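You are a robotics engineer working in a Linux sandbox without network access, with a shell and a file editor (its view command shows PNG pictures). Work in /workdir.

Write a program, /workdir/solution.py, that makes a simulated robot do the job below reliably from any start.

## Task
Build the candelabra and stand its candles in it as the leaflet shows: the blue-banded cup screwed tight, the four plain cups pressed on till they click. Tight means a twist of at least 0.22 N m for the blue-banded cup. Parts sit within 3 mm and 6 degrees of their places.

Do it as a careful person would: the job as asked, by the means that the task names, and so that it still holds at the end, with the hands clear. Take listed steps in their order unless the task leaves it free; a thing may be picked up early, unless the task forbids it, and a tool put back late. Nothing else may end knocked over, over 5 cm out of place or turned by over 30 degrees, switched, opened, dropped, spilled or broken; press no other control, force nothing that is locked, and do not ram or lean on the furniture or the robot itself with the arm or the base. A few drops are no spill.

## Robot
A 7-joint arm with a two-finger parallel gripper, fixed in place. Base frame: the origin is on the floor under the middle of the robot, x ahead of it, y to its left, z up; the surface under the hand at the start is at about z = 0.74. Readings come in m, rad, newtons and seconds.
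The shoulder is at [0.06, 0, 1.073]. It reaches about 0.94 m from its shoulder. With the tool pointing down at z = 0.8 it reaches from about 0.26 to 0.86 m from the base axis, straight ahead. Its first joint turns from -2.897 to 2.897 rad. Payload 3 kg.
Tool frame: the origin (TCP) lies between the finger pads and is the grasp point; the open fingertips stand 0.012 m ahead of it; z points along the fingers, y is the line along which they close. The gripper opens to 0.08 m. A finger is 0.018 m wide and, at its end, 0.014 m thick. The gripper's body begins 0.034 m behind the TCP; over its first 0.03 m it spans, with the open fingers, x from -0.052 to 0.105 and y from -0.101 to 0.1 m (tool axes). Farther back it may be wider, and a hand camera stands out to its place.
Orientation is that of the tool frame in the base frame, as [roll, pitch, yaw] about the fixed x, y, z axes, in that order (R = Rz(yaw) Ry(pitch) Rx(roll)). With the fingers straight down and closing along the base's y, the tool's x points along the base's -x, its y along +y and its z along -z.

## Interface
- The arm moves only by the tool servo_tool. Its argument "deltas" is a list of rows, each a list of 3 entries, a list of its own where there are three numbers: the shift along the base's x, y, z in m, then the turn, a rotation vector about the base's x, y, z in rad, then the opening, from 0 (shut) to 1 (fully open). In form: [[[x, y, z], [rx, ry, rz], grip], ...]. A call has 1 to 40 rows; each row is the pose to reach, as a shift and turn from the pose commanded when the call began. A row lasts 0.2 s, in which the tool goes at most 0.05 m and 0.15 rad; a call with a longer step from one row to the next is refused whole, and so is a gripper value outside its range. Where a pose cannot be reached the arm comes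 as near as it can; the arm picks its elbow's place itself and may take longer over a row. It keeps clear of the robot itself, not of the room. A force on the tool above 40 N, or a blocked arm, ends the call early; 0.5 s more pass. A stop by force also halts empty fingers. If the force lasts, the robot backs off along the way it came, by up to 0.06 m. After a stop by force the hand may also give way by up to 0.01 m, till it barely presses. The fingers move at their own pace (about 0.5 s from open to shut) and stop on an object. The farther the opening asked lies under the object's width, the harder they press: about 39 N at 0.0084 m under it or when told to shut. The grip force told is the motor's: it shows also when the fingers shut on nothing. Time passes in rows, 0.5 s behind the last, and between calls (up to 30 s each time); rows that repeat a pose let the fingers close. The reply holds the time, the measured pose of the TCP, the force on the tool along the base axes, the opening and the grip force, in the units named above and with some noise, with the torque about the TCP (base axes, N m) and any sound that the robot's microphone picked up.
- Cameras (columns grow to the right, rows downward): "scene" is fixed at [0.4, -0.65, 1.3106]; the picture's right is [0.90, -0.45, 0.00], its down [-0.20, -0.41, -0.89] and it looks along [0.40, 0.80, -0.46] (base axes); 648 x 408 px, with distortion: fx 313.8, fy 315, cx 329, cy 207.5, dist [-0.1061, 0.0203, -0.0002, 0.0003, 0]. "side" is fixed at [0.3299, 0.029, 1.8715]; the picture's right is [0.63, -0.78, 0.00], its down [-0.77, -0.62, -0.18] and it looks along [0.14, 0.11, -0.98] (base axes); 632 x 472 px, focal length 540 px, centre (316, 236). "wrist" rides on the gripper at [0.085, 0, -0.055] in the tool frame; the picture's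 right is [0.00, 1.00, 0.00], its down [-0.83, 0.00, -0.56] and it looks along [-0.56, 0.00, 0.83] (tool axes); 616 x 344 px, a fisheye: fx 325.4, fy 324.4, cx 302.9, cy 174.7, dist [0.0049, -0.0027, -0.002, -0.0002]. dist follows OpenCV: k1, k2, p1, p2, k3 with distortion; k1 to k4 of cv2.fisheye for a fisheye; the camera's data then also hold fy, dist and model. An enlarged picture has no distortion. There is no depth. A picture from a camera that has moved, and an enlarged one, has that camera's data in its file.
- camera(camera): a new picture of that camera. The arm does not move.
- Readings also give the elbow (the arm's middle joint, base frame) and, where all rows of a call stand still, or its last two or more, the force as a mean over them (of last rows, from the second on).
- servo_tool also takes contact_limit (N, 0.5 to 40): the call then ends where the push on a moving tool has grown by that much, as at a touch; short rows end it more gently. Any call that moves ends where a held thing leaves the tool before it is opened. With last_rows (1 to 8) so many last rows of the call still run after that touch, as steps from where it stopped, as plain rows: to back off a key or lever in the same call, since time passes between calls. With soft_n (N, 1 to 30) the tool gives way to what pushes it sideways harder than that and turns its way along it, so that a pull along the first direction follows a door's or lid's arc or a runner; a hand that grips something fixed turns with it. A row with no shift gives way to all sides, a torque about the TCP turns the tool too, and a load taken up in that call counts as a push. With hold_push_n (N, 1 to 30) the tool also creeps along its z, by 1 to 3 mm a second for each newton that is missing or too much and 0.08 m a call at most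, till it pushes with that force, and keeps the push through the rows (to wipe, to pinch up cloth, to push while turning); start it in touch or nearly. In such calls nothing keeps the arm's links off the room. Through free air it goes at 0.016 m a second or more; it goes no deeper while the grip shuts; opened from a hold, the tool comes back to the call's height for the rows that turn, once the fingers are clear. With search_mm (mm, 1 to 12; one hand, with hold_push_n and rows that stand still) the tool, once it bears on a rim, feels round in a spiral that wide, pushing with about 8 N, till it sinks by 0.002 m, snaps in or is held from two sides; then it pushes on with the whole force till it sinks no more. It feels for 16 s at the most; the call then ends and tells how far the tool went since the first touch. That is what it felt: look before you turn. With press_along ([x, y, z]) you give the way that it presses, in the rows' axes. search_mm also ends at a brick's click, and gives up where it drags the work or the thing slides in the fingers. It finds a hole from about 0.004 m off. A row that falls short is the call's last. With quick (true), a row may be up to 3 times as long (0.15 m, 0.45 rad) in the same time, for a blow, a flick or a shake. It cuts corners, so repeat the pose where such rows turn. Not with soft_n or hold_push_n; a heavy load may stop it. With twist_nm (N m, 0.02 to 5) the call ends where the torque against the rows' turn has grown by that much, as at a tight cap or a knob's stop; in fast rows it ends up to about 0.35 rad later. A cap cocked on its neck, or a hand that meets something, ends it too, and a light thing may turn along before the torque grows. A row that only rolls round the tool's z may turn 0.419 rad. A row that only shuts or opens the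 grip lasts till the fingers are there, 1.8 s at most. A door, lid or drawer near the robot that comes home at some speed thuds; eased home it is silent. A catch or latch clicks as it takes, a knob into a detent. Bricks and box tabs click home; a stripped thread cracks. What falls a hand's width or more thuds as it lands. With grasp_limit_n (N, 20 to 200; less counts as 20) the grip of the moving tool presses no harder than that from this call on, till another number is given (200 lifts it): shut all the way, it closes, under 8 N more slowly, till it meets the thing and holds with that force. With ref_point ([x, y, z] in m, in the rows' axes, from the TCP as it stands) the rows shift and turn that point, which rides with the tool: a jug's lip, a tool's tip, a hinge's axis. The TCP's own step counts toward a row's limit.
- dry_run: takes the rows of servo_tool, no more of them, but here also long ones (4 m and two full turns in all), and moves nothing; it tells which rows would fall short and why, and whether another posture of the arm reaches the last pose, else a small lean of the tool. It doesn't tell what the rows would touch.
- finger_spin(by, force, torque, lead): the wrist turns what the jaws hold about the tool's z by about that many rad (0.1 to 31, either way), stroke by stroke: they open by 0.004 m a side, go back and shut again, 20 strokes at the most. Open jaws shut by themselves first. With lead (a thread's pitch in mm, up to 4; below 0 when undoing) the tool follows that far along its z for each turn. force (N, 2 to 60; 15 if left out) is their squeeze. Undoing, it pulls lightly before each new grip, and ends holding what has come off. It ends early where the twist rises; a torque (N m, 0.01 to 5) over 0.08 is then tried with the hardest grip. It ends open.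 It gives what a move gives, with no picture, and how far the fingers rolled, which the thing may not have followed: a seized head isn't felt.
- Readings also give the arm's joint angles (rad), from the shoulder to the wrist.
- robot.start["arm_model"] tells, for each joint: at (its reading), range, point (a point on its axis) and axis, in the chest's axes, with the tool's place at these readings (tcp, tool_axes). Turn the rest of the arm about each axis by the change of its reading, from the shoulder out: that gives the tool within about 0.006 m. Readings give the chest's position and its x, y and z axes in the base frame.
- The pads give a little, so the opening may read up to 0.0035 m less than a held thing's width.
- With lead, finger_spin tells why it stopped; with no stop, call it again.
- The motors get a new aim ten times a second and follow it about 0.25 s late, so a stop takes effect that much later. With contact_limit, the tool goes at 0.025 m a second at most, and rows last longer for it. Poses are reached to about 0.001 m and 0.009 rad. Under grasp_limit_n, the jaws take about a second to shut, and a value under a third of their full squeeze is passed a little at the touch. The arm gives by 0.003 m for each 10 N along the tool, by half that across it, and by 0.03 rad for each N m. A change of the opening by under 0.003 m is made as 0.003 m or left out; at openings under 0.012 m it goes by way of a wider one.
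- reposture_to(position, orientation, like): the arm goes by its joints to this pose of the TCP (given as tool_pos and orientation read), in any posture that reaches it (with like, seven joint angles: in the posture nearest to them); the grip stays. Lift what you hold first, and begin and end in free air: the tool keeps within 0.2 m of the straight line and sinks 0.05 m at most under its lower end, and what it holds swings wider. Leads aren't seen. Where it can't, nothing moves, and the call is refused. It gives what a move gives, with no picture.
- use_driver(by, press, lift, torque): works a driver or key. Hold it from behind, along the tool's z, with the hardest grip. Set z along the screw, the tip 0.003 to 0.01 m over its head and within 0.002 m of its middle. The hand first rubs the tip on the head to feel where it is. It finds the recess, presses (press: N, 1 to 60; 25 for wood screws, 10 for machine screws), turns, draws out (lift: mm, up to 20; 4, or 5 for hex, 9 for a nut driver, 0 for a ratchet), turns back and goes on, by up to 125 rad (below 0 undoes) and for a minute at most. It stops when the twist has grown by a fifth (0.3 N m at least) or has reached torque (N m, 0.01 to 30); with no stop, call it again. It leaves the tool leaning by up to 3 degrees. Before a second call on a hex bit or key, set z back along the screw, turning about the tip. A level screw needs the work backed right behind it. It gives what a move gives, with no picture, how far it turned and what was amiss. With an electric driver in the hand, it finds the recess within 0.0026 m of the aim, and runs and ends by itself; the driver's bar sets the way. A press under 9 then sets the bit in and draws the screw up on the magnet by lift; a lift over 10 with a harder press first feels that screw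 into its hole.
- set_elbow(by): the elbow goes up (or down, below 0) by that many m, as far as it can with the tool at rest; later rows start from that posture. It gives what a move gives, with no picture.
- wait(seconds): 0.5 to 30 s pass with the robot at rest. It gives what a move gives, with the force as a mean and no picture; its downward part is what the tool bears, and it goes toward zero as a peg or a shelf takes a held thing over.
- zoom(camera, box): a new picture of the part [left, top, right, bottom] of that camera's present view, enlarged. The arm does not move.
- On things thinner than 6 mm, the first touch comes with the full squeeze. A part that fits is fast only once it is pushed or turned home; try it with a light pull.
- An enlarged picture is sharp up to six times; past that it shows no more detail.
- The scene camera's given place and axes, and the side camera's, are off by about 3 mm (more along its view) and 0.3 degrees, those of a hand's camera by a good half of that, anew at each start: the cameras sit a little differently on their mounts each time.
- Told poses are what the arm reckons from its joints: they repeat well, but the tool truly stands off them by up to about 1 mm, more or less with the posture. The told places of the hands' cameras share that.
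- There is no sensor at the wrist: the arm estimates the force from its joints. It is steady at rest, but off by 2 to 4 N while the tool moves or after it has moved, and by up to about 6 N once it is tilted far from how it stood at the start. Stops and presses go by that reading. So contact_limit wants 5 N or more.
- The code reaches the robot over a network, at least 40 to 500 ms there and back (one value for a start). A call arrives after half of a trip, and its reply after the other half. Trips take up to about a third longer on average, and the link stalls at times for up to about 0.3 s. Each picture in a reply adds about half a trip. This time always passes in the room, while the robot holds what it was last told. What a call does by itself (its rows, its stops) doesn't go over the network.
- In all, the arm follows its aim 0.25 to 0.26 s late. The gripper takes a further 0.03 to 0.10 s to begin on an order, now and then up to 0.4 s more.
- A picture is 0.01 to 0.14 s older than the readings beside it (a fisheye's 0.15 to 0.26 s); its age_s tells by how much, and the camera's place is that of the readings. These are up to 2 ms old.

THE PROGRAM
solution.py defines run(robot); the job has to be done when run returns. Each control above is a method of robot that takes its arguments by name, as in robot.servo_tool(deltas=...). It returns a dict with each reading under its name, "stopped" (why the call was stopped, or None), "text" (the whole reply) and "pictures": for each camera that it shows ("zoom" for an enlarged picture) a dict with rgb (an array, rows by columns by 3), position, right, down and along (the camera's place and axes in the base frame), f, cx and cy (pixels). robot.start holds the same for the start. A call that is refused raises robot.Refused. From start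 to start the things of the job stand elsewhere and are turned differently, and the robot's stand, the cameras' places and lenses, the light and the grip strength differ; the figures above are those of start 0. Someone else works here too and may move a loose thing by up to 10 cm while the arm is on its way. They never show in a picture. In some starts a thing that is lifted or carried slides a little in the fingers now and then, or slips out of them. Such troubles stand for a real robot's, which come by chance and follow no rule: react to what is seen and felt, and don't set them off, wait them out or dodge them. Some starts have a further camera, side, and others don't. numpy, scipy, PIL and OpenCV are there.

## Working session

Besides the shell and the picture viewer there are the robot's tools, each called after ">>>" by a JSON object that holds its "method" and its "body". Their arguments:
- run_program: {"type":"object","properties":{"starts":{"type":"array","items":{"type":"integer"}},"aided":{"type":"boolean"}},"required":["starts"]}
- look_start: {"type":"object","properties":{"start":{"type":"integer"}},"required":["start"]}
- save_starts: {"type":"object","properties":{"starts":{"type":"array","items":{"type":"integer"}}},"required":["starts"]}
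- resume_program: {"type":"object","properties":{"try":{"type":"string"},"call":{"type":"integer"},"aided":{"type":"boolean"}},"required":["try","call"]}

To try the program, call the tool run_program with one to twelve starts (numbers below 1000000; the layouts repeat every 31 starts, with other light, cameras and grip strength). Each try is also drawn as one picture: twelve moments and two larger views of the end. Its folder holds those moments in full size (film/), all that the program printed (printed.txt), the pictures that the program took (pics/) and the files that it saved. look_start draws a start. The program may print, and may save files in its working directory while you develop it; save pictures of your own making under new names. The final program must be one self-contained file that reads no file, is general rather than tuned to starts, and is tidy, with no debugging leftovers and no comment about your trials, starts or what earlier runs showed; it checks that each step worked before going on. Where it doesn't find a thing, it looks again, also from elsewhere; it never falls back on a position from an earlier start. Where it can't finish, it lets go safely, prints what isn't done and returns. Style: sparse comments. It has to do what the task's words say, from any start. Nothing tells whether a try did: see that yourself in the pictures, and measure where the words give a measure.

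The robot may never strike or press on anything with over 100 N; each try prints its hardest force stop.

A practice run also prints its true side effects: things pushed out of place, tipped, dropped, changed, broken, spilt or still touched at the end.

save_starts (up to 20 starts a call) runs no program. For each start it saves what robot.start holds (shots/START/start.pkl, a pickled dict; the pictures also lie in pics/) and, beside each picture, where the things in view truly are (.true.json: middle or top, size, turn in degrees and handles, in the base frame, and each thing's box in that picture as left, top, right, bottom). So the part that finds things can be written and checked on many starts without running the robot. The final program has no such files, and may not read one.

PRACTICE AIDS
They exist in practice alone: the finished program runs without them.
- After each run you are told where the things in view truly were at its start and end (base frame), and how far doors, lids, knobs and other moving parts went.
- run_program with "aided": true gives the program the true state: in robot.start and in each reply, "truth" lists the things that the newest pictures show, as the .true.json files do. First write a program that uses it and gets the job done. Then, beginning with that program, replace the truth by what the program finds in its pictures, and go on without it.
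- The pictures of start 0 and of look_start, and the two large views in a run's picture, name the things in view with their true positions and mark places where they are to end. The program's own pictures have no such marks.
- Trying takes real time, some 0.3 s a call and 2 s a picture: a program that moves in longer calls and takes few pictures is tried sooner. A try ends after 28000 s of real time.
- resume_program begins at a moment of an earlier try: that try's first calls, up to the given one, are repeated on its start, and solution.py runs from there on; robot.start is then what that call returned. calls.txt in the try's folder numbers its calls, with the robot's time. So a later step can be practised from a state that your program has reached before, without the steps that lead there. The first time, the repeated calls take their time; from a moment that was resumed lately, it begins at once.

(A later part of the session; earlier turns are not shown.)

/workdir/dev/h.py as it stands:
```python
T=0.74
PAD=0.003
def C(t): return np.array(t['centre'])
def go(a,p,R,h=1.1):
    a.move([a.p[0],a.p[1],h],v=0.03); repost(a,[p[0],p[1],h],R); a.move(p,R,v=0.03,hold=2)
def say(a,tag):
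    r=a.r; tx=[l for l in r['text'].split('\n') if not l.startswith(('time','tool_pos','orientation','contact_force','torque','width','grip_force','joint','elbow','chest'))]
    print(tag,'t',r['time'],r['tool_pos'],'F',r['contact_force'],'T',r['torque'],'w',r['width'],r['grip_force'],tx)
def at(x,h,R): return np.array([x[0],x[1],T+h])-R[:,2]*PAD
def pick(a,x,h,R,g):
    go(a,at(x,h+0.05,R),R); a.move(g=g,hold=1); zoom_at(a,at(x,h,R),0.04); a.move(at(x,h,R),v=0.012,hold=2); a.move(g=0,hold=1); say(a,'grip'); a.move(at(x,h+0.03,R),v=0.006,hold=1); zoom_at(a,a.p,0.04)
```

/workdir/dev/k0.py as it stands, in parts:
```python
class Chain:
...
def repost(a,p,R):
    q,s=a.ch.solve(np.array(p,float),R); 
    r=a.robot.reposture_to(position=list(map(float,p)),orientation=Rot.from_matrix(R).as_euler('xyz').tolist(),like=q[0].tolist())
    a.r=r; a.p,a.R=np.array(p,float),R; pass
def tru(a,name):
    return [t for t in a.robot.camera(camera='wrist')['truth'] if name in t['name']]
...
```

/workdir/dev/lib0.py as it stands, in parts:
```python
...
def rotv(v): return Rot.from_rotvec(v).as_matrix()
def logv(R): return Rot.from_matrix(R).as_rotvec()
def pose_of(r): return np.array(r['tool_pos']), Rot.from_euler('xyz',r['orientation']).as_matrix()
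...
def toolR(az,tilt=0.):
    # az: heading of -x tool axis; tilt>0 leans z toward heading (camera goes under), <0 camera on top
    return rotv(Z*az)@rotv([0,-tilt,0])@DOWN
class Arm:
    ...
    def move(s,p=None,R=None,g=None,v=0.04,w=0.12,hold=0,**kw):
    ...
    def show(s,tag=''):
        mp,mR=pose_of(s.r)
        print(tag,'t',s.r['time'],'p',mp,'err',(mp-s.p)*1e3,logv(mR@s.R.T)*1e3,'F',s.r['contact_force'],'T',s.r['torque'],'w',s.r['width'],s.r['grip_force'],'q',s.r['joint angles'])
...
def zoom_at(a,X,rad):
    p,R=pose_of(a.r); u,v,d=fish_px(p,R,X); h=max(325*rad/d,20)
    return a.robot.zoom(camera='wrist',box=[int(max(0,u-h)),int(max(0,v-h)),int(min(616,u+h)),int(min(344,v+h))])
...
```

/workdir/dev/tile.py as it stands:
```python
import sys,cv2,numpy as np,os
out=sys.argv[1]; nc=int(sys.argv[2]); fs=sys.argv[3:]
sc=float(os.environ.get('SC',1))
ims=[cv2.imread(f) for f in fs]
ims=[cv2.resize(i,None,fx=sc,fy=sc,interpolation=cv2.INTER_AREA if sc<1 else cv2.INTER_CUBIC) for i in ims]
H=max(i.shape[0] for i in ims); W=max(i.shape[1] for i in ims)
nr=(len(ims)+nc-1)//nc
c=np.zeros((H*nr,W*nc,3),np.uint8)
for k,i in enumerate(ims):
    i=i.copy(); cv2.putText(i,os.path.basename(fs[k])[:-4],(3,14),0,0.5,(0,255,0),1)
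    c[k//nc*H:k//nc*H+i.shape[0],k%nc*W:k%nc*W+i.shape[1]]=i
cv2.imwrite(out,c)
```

>>> {"method": "resume_program", "body": {"try": "runs/014_start0", "call": 153, "aided": true}}

```text
start 0: the program ran to its end; ended at 341 s after 30 calls; force stops 0; side effects: none; picture: runs/015_start0/film.png
truly, at the start (base frame, m): candelabra foot middle [0.506, 0.229, 0.834], turned 52.0 degrees; china stem middle [0.679, -0.179, 0.775], turned -27.0 degrees; brass collar middle [0.274, 0.164, 0.747], turned -10.0 degrees; four-armed branch middle [0.582, 0.012, 0.765], turned -48.0 degrees; china ball middle [0.428, 0.095, 0.756], turned 6.0 degrees; drip pan middle [0.175, 0.404, 0.765], turned -45.0 degrees; blue taper candle middle [0.793, 0.054, 0.796], turned -48.0 degrees; drip pan middle [0.237, 0.343, 0.765], turned -45.0 degrees; blue taper candle middle [0.828, 0.014, 0.796], turned -48.0 degrees; drip pan middle [0.298, 0.281, 0.765], turned -45.0 degrees; blue taper candle middle [0.863, -0.025, 0.796], turned -48.0 degrees; drip pan middle [0.261, 0.429, 0.765], turned -45.0 degrees; blue taper candle middle [0.722, 0.133, 0.796], turned -48.0 degrees; drip pan middle [0.323, 0.367, 0.765], turned -45.0 degrees; cream taper candle middle [0.757, 0.093, 0.796], turned -48.0 degrees; plain brass cup middle [0.383, 0.588, 0.754], turned 131.0 degrees
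truly, at the end (base frame, m): candelabra foot middle [0.506, 0.229, 0.834], turned 52.0 degrees; china stem middle [0.506, 0.229, 0.803], turned -74.0 degrees; brass collar middle [0.506, 0.229, 0.845], turned -20.0 degrees; four-armed branch middle [0.506, 0.229, 0.861], turned -19.0 degrees; china ball middle [0.507, 0.229, 0.898], turned 17.0 degrees; drip pan middle [0.175, 0.404, 0.765], turned -45.0 degrees; blue taper candle middle [0.793, 0.054, 0.796], turned -48.0 degrees; drip pan middle [0.237, 0.343, 0.765], turned -45.0 degrees; blue taper candle middle [0.828, 0.014, 0.796], turned -48.0 degrees; drip pan middle [0.507, 0.229, 0.919], turned 26.0 degrees; blue taper candle middle [0.863, -0.025, 0.796], turned -48.0 degrees; drip pan middle [0.261, 0.429, 0.765], turned -45.0 degrees; blue taper candle middle [0.722, 0.133, 0.796], turned -48.0 degrees; drip pan middle [0.323, 0.367, 0.765], turned -45.0 degrees; cream taper candle middle [0.757, 0.093, 0.796], turned -48.0 degrees; plain brass cup middle [0.383, 0.588, 0.754], turned 131.0 degrees
grip t 317.0 [0.5057, 0.2286, 0.9477] F [1.0, 0.3, -1.5] T [-0.02, 0.26, 0.09] w 0.0341 38.9 ['mean force: [1.03, 0.13, -1.5]']
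0.02:0.003:0.42 0.04:0.030:0.36 0.06:0.046:0.38 0.08:0.066:0.50 [52.0, -18.0] 0.10:0.086:0.44 0.12:0.103:0.55 0.14:0.126:0.43 0.16:0.145:0.55 [52.0, -18.0] 0.18:0.159:0.65 0.20:0.180:0.64 0.22:0.201:0.58 0.24:0.219:0.64 [52.0, -18.0] 0.28:0.262:0.57 0.32:0.304:0.31 [52.0, -18.0] 0.36:0.344:0.27 0.40:0.388:0.41 [52.0, -19.0] 0.48:0.463:0.14 [52.0, -19.0] 0.56:0.552:0.40 [52.0, -19.0] 0.64:0.637:0.06 [52.0, -19.0]
open t 340.7 [0.5059, 0.2285, 0.9476] F [0.6, -0.2, -1.7] T [-0.11, 0.2, -0.01] w 0.0521 0.2 ['mean force: [0.57, -0.06, -1.71]']
```

```bash
cd /workdir; cat > dev/exp.py <<'E'
def run(robot):
    a=Arm(robot); a.g=0.65; a.ch=Chain(robot.start)
    a.move(at([0.5055,0.2288],0.205,a.R),hold=2); a.move(g=0,hold=2); R0=a.R
    out=[]
    for k in [0,0,.3,.6,.9,1.2,1.6,2,3,4,6,8,10,12,14,16,18,20,24,28,32]:
        a.move(R=rotv(-Z*0.02*k)@R0,hold=1); p,R=pose_of(a.r); out.append('%.3f:%.2f:%.1f'%(-logv(R@R0.T)[2],a.r['torque'][2],a.r['width']*1e3))
        tx=[l for l in a.r['text'].split('\n') if not l.startswith(('mean','time','tool_pos','orientation','contact_force','torque','width','grip_force','joint','elbow','chest'))]
        if tx: out.append(str(tx))
    print(' '.join(out)); a.move(g=.65,hold=2); say(a,'open')
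E
cat dev/lib0.py dev/k0.py dev/h.py dev/exp.py > solution.py
```

```text
(no output)
```

>>> {"method": "resume_program", "body": {"try": "runs/014_start0", "call": 153}}

```text
start 0: the program ran to its end; ended at 343 s after 24 calls; force stops 0; side effects: none; picture: runs/016_start0/film.png
truly, at the start (base frame, m): candelabra foot middle [0.506, 0.229, 0.834], turned 52.0 degrees; china stem middle [0.679, -0.179, 0.775], turned -27.0 degrees; brass collar middle [0.274, 0.164, 0.747], turned -10.0 degrees; four-armed branch middle [0.582, 0.012, 0.765], turned -48.0 degrees; china ball middle [0.428, 0.095, 0.756], turned 6.0 degrees; drip pan middle [0.175, 0.404, 0.765], turned -45.0 degrees; blue taper candle middle [0.793, 0.054, 0.796], turned -48.0 degrees; drip pan middle [0.237, 0.343, 0.765], turned -45.0 degrees; blue taper candle middle [0.828, 0.014, 0.796], turned -48.0 degrees; drip pan middle [0.298, 0.281, 0.765], turned -45.0 degrees; blue taper candle middle [0.863, -0.025, 0.796], turned -48.0 degrees; drip pan middle [0.261, 0.429, 0.765], turned -45.0 degrees; blue taper candle middle [0.722, 0.133, 0.796], turned -48.0 degrees; drip pan middle [0.323, 0.367, 0.765], turned -45.0 degrees; cream taper candle middle [0.757, 0.093, 0.796], turned -48.0 degrees; plain brass cup middle [0.383, 0.588, 0.754], turned 131.0 degrees
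truly, at the end (base frame, m): candelabra foot middle [0.506, 0.229, 0.834], turned 52.0 degrees; china stem middle [0.506, 0.229, 0.803], turned -75.0 degrees; brass collar middle [0.506, 0.229, 0.845], turned -20.0 degrees; four-armed branch middle [0.506, 0.229, 0.861], turned -19.0 degrees; china ball middle [0.507, 0.229, 0.898], turned 16.0 degrees; drip pan middle [0.175, 0.404, 0.765], turned -45.0 degrees; blue taper candle middle [0.793, 0.054, 0.796], turned -48.0 degrees; drip pan middle [0.237, 0.343, 0.765], turned -45.0 degrees; blue taper candle middle [0.828, 0.014, 0.796], turned -48.0 degrees; drip pan middle [0.507, 0.229, 0.919], turned 26.0 degrees; blue taper candle middle [0.863, -0.025, 0.796], turned -48.0 degrees; drip pan middle [0.261, 0.429, 0.765], turned -45.0 degrees; blue taper candle middle [0.722, 0.133, 0.796], turned -48.0 degrees; drip pan middle [0.323, 0.367, 0.765], turned -45.0 degrees; cream taper candle middle [0.757, 0.093, 0.796], turned -48.0 degrees; plain brass cup middle [0.383, 0.588, 0.754], turned 131.0 degrees
-0.005:0.05:34.1 -0.005:0.04:34.1 -0.004:0.15:34.1 0.002:0.35:34.1 0.007:0.20:34.1 0.012:0.34:34.1 0.021:0.32:34.1 0.028:0.28:34.1 0.042:0.44:34.1 0.065:0.27:34.1 0.105:0.36:34.1 0.143:0.37:34.1 0.180:0.57:34.1 0.216:0.63:34.1 0.259:0.61:34.4 0.297:0.51:34.7 0.344:0.44:35.0 0.380:0.46:35.3 0.466:0.44:35.3 0.552:0.24:35.7 0.632:0.12:35.3
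open t 342.6 [0.5059, 0.2287, 0.9478] F [1.1, 0.2, -1.9] T [0.06, 0.16, -0.06] w 0.0524 0.1 ['mean force: [0.86, 0.26, -2.62]']
```

```bash
cd /workdir
cat > dev/exp.py <<'E'
def lev(x): return np.array([np.cos(x),np.sin(x),0])
def run(robot):
    a=Arm(robot); a.g=0.65; a.ch=Chain(robot.start); D=np.radians
    rod=np.array([0.5056,0.2289,0]); ang=D(-18.3-90); peg=rod+0.088*lev(ang); R=toolR(ang+np.pi)
    pick(a,[0.237,0.343],0.0285,toolR(D(-45)),0.9)
    go(a,at(peg,0.147+0.0085+0.008,R),R); zoom_at(a,a.p,0.05); a.move(at(peg,0.138,R),v=0.003,hold=2,contact_limit=6); say(a,'pan'); a.move(g=0.9,hold=1); a.move(a.p+Z*0.04,hold=1); zoom_at(a,at(peg,0.14,R),0.04)
    c=np.array([0.3687,0.5754,0])+0.026*lev(D(41))
    pick(a,c,0.014,toolR(D(41)),0.6)
    S=np.array([0.57,0.0,0]); az=D(90); R=toolR(az+np.pi)
    go(a,at(S,0.03,R),R); a.move(at(S,0.0135,R),v=0.004,hold=2,contact_limit=6); say(a,'lay'); a.move(g=0.6,hold=2); a.move(a.p+Z*0.05,hold=1); zoom_at(a,at(S,0.014,R),0.04)
    print(tru(a,'cup'))
    R=toolR(az,D(30)); S2=S+0.001*lev(az+np.pi)
    go(a,at(S2,0.05,R),R); zoom_at(a,at(S,0.014,R),0.04); a.move(at(S2,0.0145,R),v=0.008,hold=2,contact_limit=6); a.move(g=0,hold=1); say(a,'tgrip'); a.move(at(S2,0.04,R),v=0.006,hold=1);  zoom_at(a,a.p,0.04)
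    a.move(at(S2,0.08,R)); R=toolR(az,D(-60)); a.move(at(S2,0.08,R),R,hold=2); zoom_at(a,a.p,0.04); a.show(); print(tru(a,'cup'))
    a.move(at(S2,0.032,R),v=0.01,hold=1); a.move(at(S2,0.026,R),v=0.002,hold=2,contact_limit=6); say(a,'stand'); a.move(g=0.6,hold=2); a.move(a.p+Z*0.06,v=0.015,hold=1); zoom_at(a,at(S,0.02,R),0.04)
    t=tru(a,'cup'); print(t); c=C(t[0])
    pick(a,c,0.025,toolR(D(0)),0.6); R=toolR(ang+np.pi)
    go(a,at(peg,0.147+0.025+0.008,R),R); zoom_at(a,a.p,0.05); a.move(at(peg,0.136+0.025,R),v=0.002,hold=2,contact_limit=6); say(a,'cup')
    for f in (8,12,16,20,25):
        a.move(hold=6,hold_push_n=f); say(a,'push%d'%f); a.p=np.array(a.r['tool_pos'])
        if 'click' in a.r['text']: break
    a.move(g=0.6,hold=2); a.move(a.p+Z*0.04,hold=1); zoom_at(a,at(peg,0.155,R),0.04); print(tru(a,'cup'))
    pick(a,[0.722,0.133],0.006+0.077,toolR(D(-48+180)),0.5); a.move(a.p+Z*0.02); R=toolR(ang+np.pi)
    go(a,at(peg,0.174+0.077+0.008,R),R); zoom_at(a,a.p+Z*-0.04,0.07); a.move(at(peg,0.145+0.077,R),v=0.003,hold=2,contact_limit=6); say(a,'candle'); print(tru(a,'blue taper')[3]); a.move(g=0.5,hold=2); a.move(a.p+Z*0.05,hold=1); zoom_at(a,at(peg,0.2,R),0.07); print(tru(a,'blue taper')[3])
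E
cat dev/lib0.py dev/k0.py dev/h.py dev/exp.py > solution.py
```

```text
(no output)
```

>>> {"method": "resume_program", "body": {"try": "runs/014_start0", "call": 153, "aided": true}}

```text
start 0: the program ran to its end; ended at 475 s after 95 calls; force stops 0; side effects: none; picture: runs/017_start0/film.png
truly, at the start (base frame, m): candelabra foot middle [0.506, 0.229, 0.834], turned 52.0 degrees; china stem middle [0.679, -0.179, 0.775], turned -27.0 degrees; brass collar middle [0.274, 0.164, 0.747], turned -10.0 degrees; four-armed branch middle [0.582, 0.012, 0.765], turned -48.0 degrees; china ball middle [0.428, 0.095, 0.756], turned 6.0 degrees; drip pan middle [0.175, 0.404, 0.765], turned -45.0 degrees; blue taper candle middle [0.793, 0.054, 0.796], turned -48.0 degrees; drip pan middle [0.237, 0.343, 0.765], turned -45.0 degrees; blue taper candle middle [0.828, 0.014, 0.796], turned -48.0 degrees; drip pan middle [0.298, 0.281, 0.765], turned -45.0 degrees; blue taper candle middle [0.863, -0.025, 0.796], turned -48.0 degrees; drip pan middle [0.261, 0.429, 0.765], turned -45.0 degrees; blue taper candle middle [0.722, 0.133, 0.796], turned -48.0 degrees; drip pan middle [0.323, 0.367, 0.765], turned -45.0 degrees; cream taper candle middle [0.757, 0.093, 0.796], turned -48.0 degrees; plain brass cup middle [0.383, 0.588, 0.754], turned 131.0 degrees
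truly, at the end (base frame, m): candelabra foot middle [0.506, 0.229, 0.834], turned 52.0 degrees; china stem middle [0.507, 0.229, 0.803], turned -73.0 degrees; brass collar middle [0.506, 0.229, 0.845], turned -19.0 degrees; four-armed branch middle [0.507, 0.229, 0.861], turned -16.0 degrees; china ball middle [0.507, 0.229, 0.898], turned 20.0 degrees; drip pan middle [0.175, 0.404, 0.765], turned -45.0 degrees; blue taper candle middle [0.793, 0.054, 0.796], turned -48.0 degrees; drip pan middle [0.483, 0.144, 0.877], turned 81.0 degrees; blue taper candle middle [0.828, 0.014, 0.796], turned -48.0 degrees; drip pan middle [0.507, 0.229, 0.919], turned 30.0 degrees; blue taper candle middle [0.863, -0.025, 0.796], turned -48.0 degrees; drip pan middle [0.261, 0.429, 0.765], turned -45.0 degrees; blue taper candle middle [0.37, 0.187, 0.751], turned -111.0 degrees; drip pan middle [0.323, 0.367, 0.765], turned -45.0 degrees; cream taper candle middle [0.757, 0.093, 0.796], turned -48.0 degrees; plain brass cup middle [0.597, 0.183, 0.754], turned -11.0 degrees
 now the measured one
cup t 431.4 [0.4781, 0.1453, 0.9044] F [1.2, 1.0, 0.2] T [-0.2, 0.06, 0.2] w 0.0 29.9 ['mean force: [1.29, 1.01, 0.25]', 'hardest press of base, trunk or arm so far: 34 N', 'stops so far: 2']
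push8 t 433.5 [0.4784, 0.1452, 0.8988] F [-1.3, 0.6, 5.9] T [-0.13, 0.18, 0.14] w 0.0 30.0 ['mean force: [-1.21, 0.55, 5.75]', 'hardest press of base, trunk or arm so far: 34 N', 'stops so far: 2']
push12 t 435.5 [0.4785, 0.1452, 0.8988] F [-0.8, -1.5, 11.7] T [-0.18, 0.16, 0.15] w 0.0 30.3 ['mean force: [-2.24, -0.58, 11.7]', 'hardest press of base, trunk or arm so far: 34 N', 'stops so far: 2']
push16 t 437.6 [0.4786, 0.1453, 0.8987] F [-1.9, -1.5, 15.6] T [-0.17, 0.16, 0.13] w 0.0 29.6 ['mean force: [-2.0, -1.72, 15.49]', 'hardest press of base, trunk or arm so far: 34 N', 'stops so far: 2']
push20 t 439.6 [0.4787, 0.1453, 0.8986] F [-3.3, -2.3, 20.1] T [-0.19, 0.17, 0.17] w 0.0 30.2 ['mean force: [-3.43, -2.27, 19.92]', 'hardest press of base, trunk or arm so far: 34 N', 'stops so far: 2']
push25 t 441.7 [0.4788, 0.1452, 0.8985] F [-5.0, -2.9, 24.8] T [-0.21, 0.18, 0.18] w 0.0 31.0 ['mean force: [-4.94, -2.82, 24.37]', 'hardest press of base, trunk or arm so far: 34 N', 'stops so far: 2']
STOP : [0.1171, 0.0201, 1.3942]
joints allow a turn about the tool's z of: [2.967, -2.618]
chest position: [0.0, -0.0001, 1.073]
chest axes: [[1.0, 0.0, 0.
[{'name': 'plain brass cup', 'centre': [0.597, 0.183, 0.754], 'size': [0.031, 0.03, 0.038], 'yaw': -11.0, 'tilt': 87, 'foot_top_z': [0.732, 0.776]}]
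grip t 457.6 [0.7217, 0.1331, 0.8265] F [1.6, 1.1, -1.5] T [-0.15, 0.22, 0.11] w 0.0201 39.4 ['mean force: [1.62, 1.09, -1.61]', 'hardest press of base, trunk or arm so far: 34 N', 'stops so far: 2']
STOP stopped in row 14: the force on the tool changed by as much as was asked; the commanded pose now lies on the row's line, as far along as the tool got
candle t 471.1 [0.4783, 0.1452, 0.9673] F [-0.8, 0.1, -1.4] T [-0.02, -0.07, 0.02] w 0.0201 39.2 ['hardest press of base, trunk or arm so far: 34 N', 'stops so far: 2', "stopped in row 14: the force on the tool changed by as much as was asked; the commanded pose now lies on the row's line, as far along as the tool got"]
{'name': 'blue taper candle', 'centre': [0.478, 0.145, 0.937], 'size': [0.021, 0.021, 0.1], 'yaw': -109.0, 'tilt': 1, 'foot_top_z': [0.887, 0.987]}
{'name': 'blue taper candle', 'centre': [0.37, 0.187, 0.751], 'size': [0.021, 0.021, 0.1], 'yaw': -111.0, 'tilt': 90, 'foot_top_z': [0.739, 0.763]}
```

```bash
cd /workdir; d=$(ls -d runs/017*); cat $d/printed.txt | cut -c1-300 | head -14; SC=0.5 python dev/tile.py dev/t.png 6 $(ls $d/pics/*zoom.png | tail -20)
```

```text
grip t 328.0 [0.2367, 0.3431, 0.7711] F [0.9, -0.3, -2.5] T [-0.03, 0.15, 0.05] w 0.0518 38.2 ['mean force: [0.93, -0.32, -2.52]']
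STOP stopped in row 4: the force on the tool changed by as much as was asked; the commanded pose now lies on the row's line, as far along as the tool got
pan t 341.8 [0.4779, 0.146, 0.8992] F [1.3, 0.0, 0.2] T [-0.08, 0.13, -0.07] w 0.0508 35.2 ["stopped in row 4: the force on the tool changed by as much as was asked; the commanded pose now lies on the row's line, as far along as the tool got"]
grip t 358.3 [0.3881, 0.5928, 0.757] F [0.1, -0.6, -2.2] T [-0.05, 0.08, 0.08] w 0.0298 39.7 ['mean force: [0.1, -0.57, -2.18]']
STOP : [0.2781, 0.0041, 1.3159]
joints allow a turn about the tool's z of: [1.222, -5.934]
chest position: [0.0002, -0.0001, 1.073]
chest axes: [[1.0, 0.0,
lay t 371.7 [0.5699, 0.0, 0.7565] F [1.9, -0.5, -1.7] T [0.14, 0.27, -0.05] w 0.0 28.5 ['mean force: [1.95, -0.5, -1.61]']
[{'name': 'plain brass cup', 'centre': [0.578, 0.088, 0.759], 'size': [0.031, 0.03, 0.038], 'yaw': -24.0, 'tilt': 180, 'foot_top_z': [0.74, 0.778]}]
tgrip t 391.0 [0.5694, -0.0026, 0.757] F [2.3, 2.0, -1.8] T [0.07, 0.25, 0.19] w 0.0 30.4 ['mean force: [2.38, 1.95, -1.9]']
 t 397.9 p [0.5701 0.0022 0.822 ] err [0.1    0.6019 0.5   ] [-1.8097 -2.7873 -0.3578] F [-0.8, 1.6, 0.6] T [-0.26, 0.03, -0.04] w 0.0 30.3 q [1.051, 0.759, -0.78, 2.147, -0.604, 0.913, -0.749]
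[{'name': 'plain brass cup', 'centre': [0.578, 0.088, 0.759], 'size': [0.031, 0.03, 0.038], 'yaw': -24.0, 'tilt': 180, 'foot_top_z': [0.74, 0.778]}]
STOP stopped in row 3: the arm was blocked (forearm on something outside); the commanded pose is now the measured one
```

View /workdir/dev/t.png

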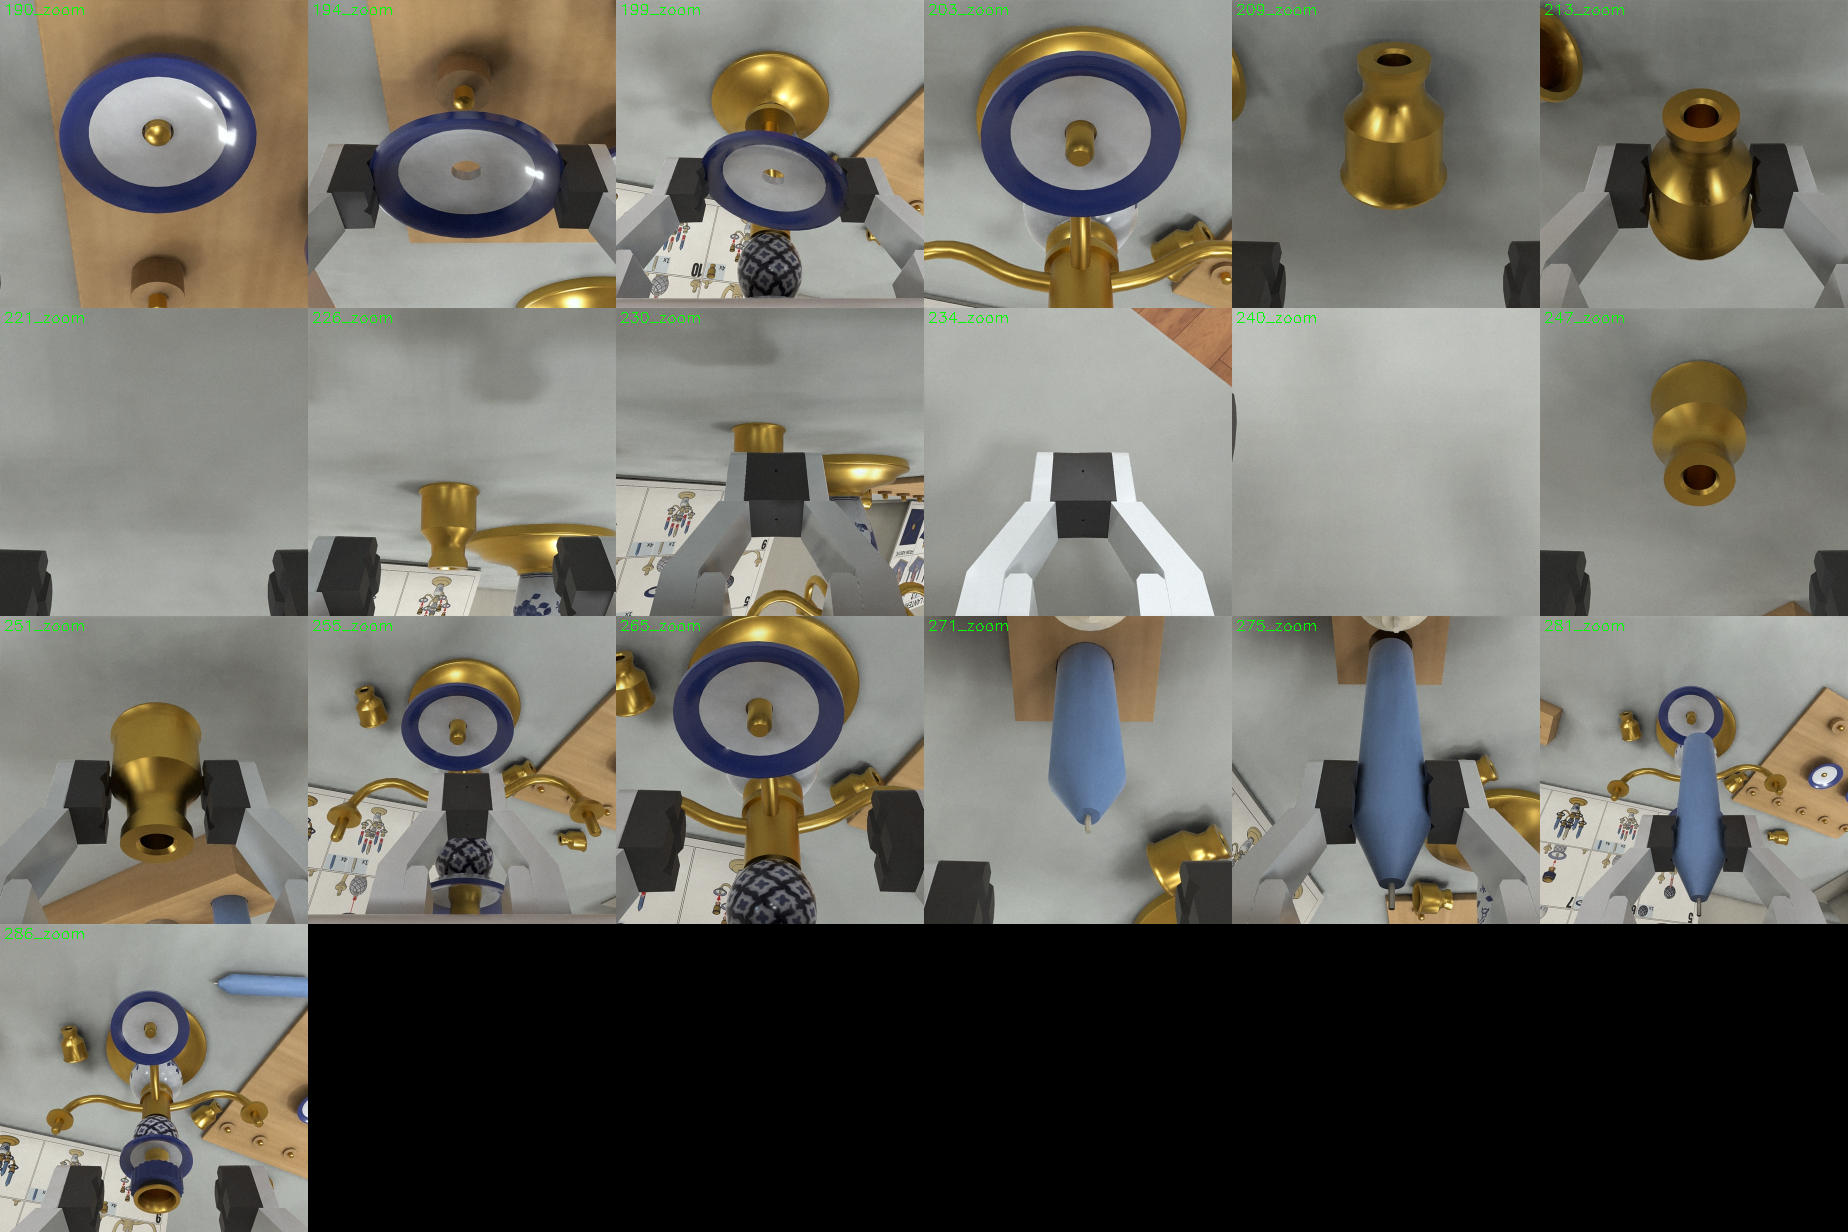

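```bash
cd /workdir; d=runs/017_start0; sed -n 154,185p $d/calls.txt | tr '\n' ';'; echo; sed -n 14,26p $d/printed.txt | cut -c1-260; ls $d $d/film
```

```text
154 316.1 s servo_tool;155 319.6 s reposture_to;156 322.6 s servo_tool;157 323.9 s servo_tool;158 324.1 s zoom;159 326.2 s servo_tool;160 328.0 s servo_tool;161 330.0 s servo_tool;162 330.2 s zoom;163 332.9 s servo_tool;164 337.6 s reposture_to;165 340.0 s servo_tool;166 340.2 s zoom;167 341.8 s servo_tool;168 343.0 s servo_tool;169 344.3 s servo_tool;170 344.4 s zoom;171 346.4 s servo_tool;172 349.7 s reposture_to;173 353.5 s servo_tool;174 354.8 s servo_tool;175 354.9 s zoom;176 357.1 s servo_tool;177 358.3 s servo_tool;178 360.4 s servo_tool;179 360.5 s zoom;180 363.5 s servo_tool;181 366.2 s reposture_to;182 369.5 s servo_tool;183 371.7 s servo_tool;184 373.3 s servo_tool;185 374.6 s servo_tool;
STOP stopped in row 3: the arm was blocked (forearm on something outside); the commanded pose is now the measured one
STOP stopped in row 10: the arm was blocked (forearm on something outside); the commanded pose is now the measured one
stand t 403.6 [0.5642, 0.0013, 0.822] F [-0.9, -0.3, 1.6] T [-0.04, 0.11, 0.02] w 0.0 30.6 ['the forearm leant on something, up to 36 N', 'hardest press of base, trunk or arm so far: 34 N', 'stops so far: 2', 'stopped in row 10: the arm was blocked (forearm on
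[{'name': 'plain brass cup', 'centre': [0.578, 0.088, 0.759], 'size': [0.031, 0.03, 0.038], 'yaw': -24.0, 'tilt': 180, 'foot_top_z': [0.74, 0.778]}]
grip t 420.0 [0.5775, 0.0882, 0.7674] F [1.6, -0.8, -1.9] T [-0.04, 0.33, 0.14] w 0.0282 38.9 ['mean force: [1.62, -0.71, -1.99]', 'hardest press of base, trunk or arm so far: 34 N', 'stops so far: 2']
STOP stopped in row 4: the held thing left the tool; the commanded pose is now the measured one
cup t 431.4 [0.4781, 0.1453, 0.9044] F [1.2, 1.0, 0.2] T [-0.2, 0.06, 0.2] w 0.0 29.9 ['mean force: [1.29, 1.01, 0.25]', 'hardest press of base, trunk or arm so far: 34 N', 'stops so far: 2']
push8 t 433.5 [0.4784, 0.1452, 0.8988] F [-1.3, 0.6, 5.9] T [-0.13, 0.18, 0.14] w 0.0 30.0 ['mean force: [-1.21, 0.55, 5.75]', 'hardest press of base, trunk or arm so far: 34 N', 'stops so far: 2']
push12 t 435.5 [0.4785, 0.1452, 0.8988] F [-0.8, -1.5, 11.7] T [-0.18, 0.16, 0.15] w 0.0 30.3 ['mean force: [-2.24, -0.58, 11.7]', 'hardest press of base, trunk or arm so far: 34 N', 'stops so far: 2']
push16 t 437.6 [0.4786, 0.1453, 0.8987] F [-1.9, -1.5, 15.6] T [-0.17, 0.16, 0.13] w 0.0 29.6 ['mean force: [-2.0, -1.72, 15.49]', 'hardest press of base, trunk or arm so far: 34 N', 'stops so far: 2']
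push20 t 439.6 [0.4787, 0.1453, 0.8986] F [-3.3, -2.3, 20.1] T [-0.19, 0.17, 0.17] w 0.0 30.2 ['mean force: [-3.43, -2.27, 19.92]', 'hardest press of base, trunk or arm so far: 34 N', 'stops so far: 2']
push25 t 441.7 [0.4788, 0.1452, 0.8985] F [-5.0, -2.9, 24.8] T [-0.21, 0.18, 0.18] w 0.0 31.0 ['mean force: [-4.94, -2.82, 24.37]', 'hardest press of base, trunk or arm so far: 34 N', 'stops so far: 2']
STOP : [0.1171, 0.0201, 1.3942]
runs/017_start0:
calls.txt
film
film.png
pics
printed.txt
solution.py

runs/017_start0/film:
00_314s.png
01_333s.png
02_333s.png
03_354s.png
04_373s.png
05_393s.png
06_393s.png
07_415s.png
08_438s.png
09_461s.png
10_461s.png
11_475s.png
```

View /workdir/runs/017_start0/film.png

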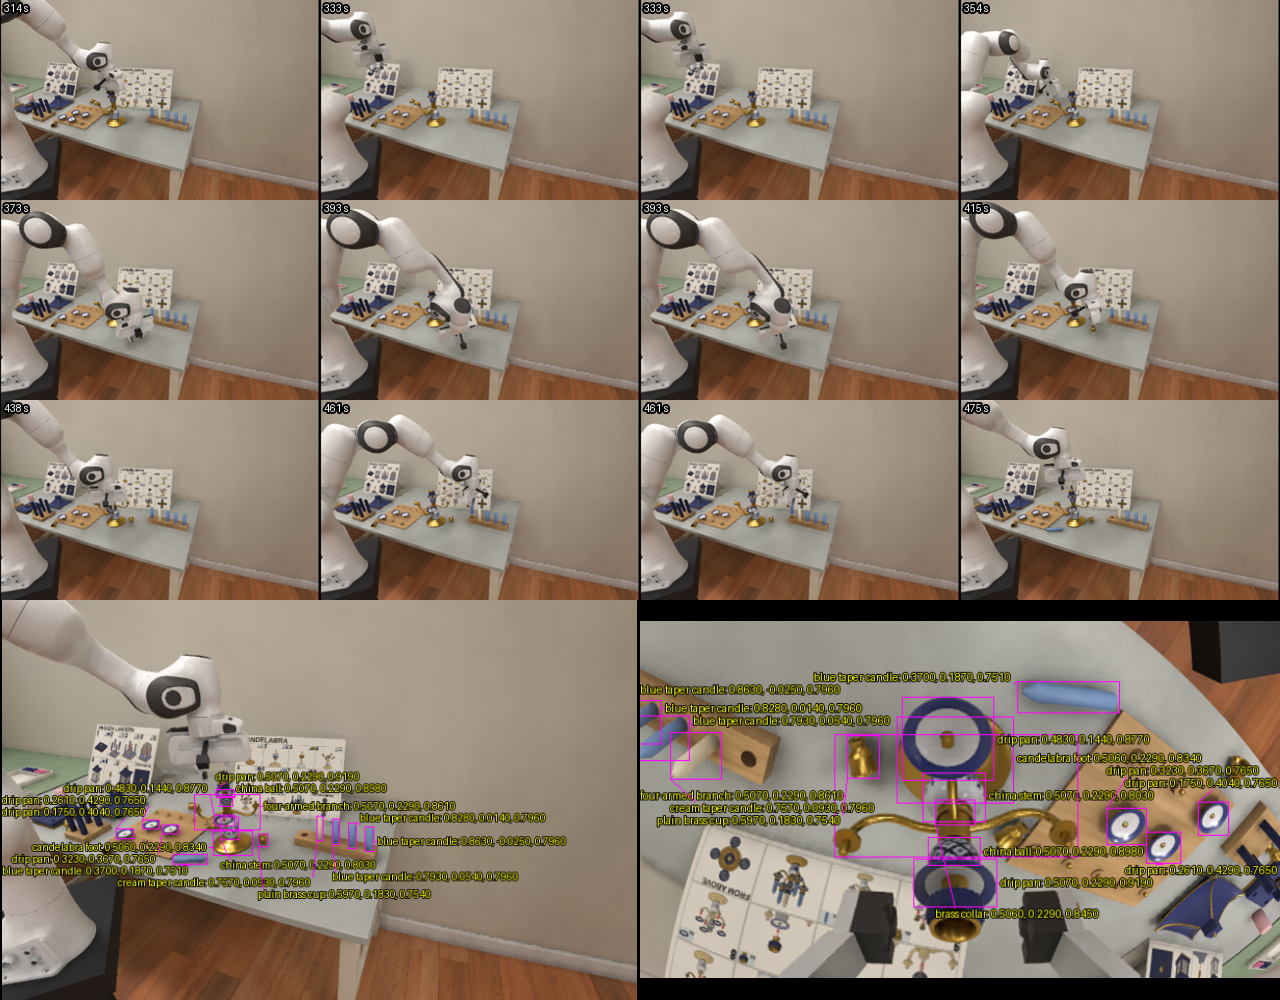

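```bash
cd /workdir; cat > dev/exp.py <<'E'
def lev(x): return np.array([np.cos(x),np.sin(x),0])
def W(a,t): print('%s %.1f/%.0f'%(t,a.r['width']*1e3,a.r['grip_force']),end='; ')
def carry(a,p,R,name,rep=True):
    a.move([a.p[0],a.p[1],1.1],v=0.03); W(a,'up')
    if rep: repost(a,[p[0],p[1],1.1],R)
    else: a.move([p[0],p[1],1.1],R,v=0.04,hold=1)
    W(a,'over'); a.move(p,R,v=0.03,hold=2); W(a,'down')
    t=min(tru(a,name),key=lambda t:np.linalg.norm(C(t)-a.p)); print(np.round(a.R.T@(C(t)-a.p)*1e3),t['tilt']); zoom_at(a,a.p,0.04)
def run(robot):
    a=Arm(robot); a.g=0.65; a.ch=Chain(robot.start); D=np.radians
    rod=np.array([0.5056,0.2289,0]); ang=D(-18.3-90); peg=rod+0.088*lev(ang); R=toolR(ang+np.pi)
    pick(a,[0.237,0.343],0.0285,toolR(D(-45)),0.9)
    for k in range(2):
        carry(a,at(peg,0.147+0.0085+0.008,R),R,'pan'); carry(a,at([0.237,0.343],0.06,R),toolR(D(-45)),'pan')
    a.move(at([0.237,0.343],0.03,R),v=0.003); a.move(g=0.9,hold=1)
    c=np.array([0.3687,0.5754,0])+0.026*lev(D(41)); R0=toolR(D(41))
    pick(a,c,0.014,R0,0.6)
    S=np.array([0.57,0.0,0]); R=toolR(D(-90))
    for k in range(3):
        carry(a,at(S,0.03,R),R,'cup'); carry(a,at(c,0.04,R0),R0,'cup')
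        if a.r['width']<0.01: break
E
cat dev/lib0.py dev/k0.py dev/h.py dev/exp.py > solution.py
```

```text
(no output)
```

>>> {"method": "resume_program", "body": {"try": "runs/014_start0", "call": 153, "aided": true}}

```text
start 0: the program ran to its end; ended at 410 s after 50 calls; force stops 0; side effects: none; picture: runs/018_start0/film.png
truly, at the start (base frame, m): candelabra foot middle [0.506, 0.229, 0.834], turned 52.0 degrees; china stem middle [0.679, -0.179, 0.775], turned -27.0 degrees; brass collar middle [0.274, 0.164, 0.747], turned -10.0 degrees; four-armed branch middle [0.582, 0.012, 0.765], turned -48.0 degrees; china ball middle [0.428, 0.095, 0.756], turned 6.0 degrees; drip pan middle [0.175, 0.404, 0.765], turned -45.0 degrees; blue taper candle middle [0.793, 0.054, 0.796], turned -48.0 degrees; drip pan middle [0.237, 0.343, 0.765], turned -45.0 degrees; blue taper candle middle [0.828, 0.014, 0.796], turned -48.0 degrees; drip pan middle [0.298, 0.281, 0.765], turned -45.0 degrees; blue taper candle middle [0.863, -0.025, 0.796], turned -48.0 degrees; drip pan middle [0.261, 0.429, 0.765], turned -45.0 degrees; blue taper candle middle [0.722, 0.133, 0.796], turned -48.0 degrees; drip pan middle [0.323, 0.367, 0.765], turned -45.0 degrees; cream taper candle middle [0.757, 0.093, 0.796], turned -48.0 degrees; plain brass cup middle [0.383, 0.588, 0.754], turned 131.0 degrees
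truly, at the end (base frame, m): candelabra foot middle [0.506, 0.229, 0.834], turned 52.0 degrees; china stem middle [0.506, 0.229, 0.803], turned -74.0 degrees; brass collar middle [0.506, 0.229, 0.845], turned -19.0 degrees; four-armed branch middle [0.506, 0.229, 0.861], turned -18.0 degrees; china ball middle [0.507, 0.229, 0.898], turned 17.0 degrees; drip pan middle [0.175, 0.404, 0.765], turned -45.0 degrees; blue taper candle middle [0.793, 0.054, 0.796], turned -48.0 degrees; drip pan middle [0.236, 0.342, 0.765], turned -45.0 degrees; blue taper candle middle [0.828, 0.014, 0.796], turned -49.0 degrees; drip pan middle [0.507, 0.229, 0.919], turned 27.0 degrees; blue taper candle middle [0.863, -0.025, 0.796], turned -49.0 degrees; drip pan middle [0.261, 0.429, 0.765], turned -45.0 degrees; blue taper candle middle [0.723, 0.133, 0.796], turned -48.0 degrees; drip pan middle [0.323, 0.367, 0.765], turned -45.0 degrees; cream taper candle middle [0.758, 0.094, 0.796], turned -48.0 degrees; plain brass cup middle [0.692, 0.215, 0.754], turned -165.0 degrees
grip t 327.4 [0.2369, 0.3429, 0.7713] F [0.9, -0.7, -2.5] T [0.1, 0.16, 0.02] w 0.0518 38.2 ['mean force: [0.9, -0.72, -2.49]']
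up 51.8/39; over 51.8/39; down 51.8/39; [-1.  0.  5.] 1
up 51.8/39; over 51.8/39; down 51.8/39; [0. 0. 6.] 1
up 51.8/39; over 51.5/38; down 51.5/38; [-1.  0.  5.] 5
up 51.5/38; over 51.5/38; down 51.5/38; [-1.  1.  6.] 5
grip t 388.6 [0.3884, 0.5923, 0.7568] F [-1.2, 0.2, 0.0] T [0.05, -0.11, 0.05] w 0.0298 38.9 ['mean force: [-1.05, 0.05, -0.01]']
up 29.8/39; over 0.0/30; down 0.0/29; [215. 122.  19.] 87
up 0.0/29; over 0.0/29; down 0.0/29; [  18. -484.   29.] 87
```

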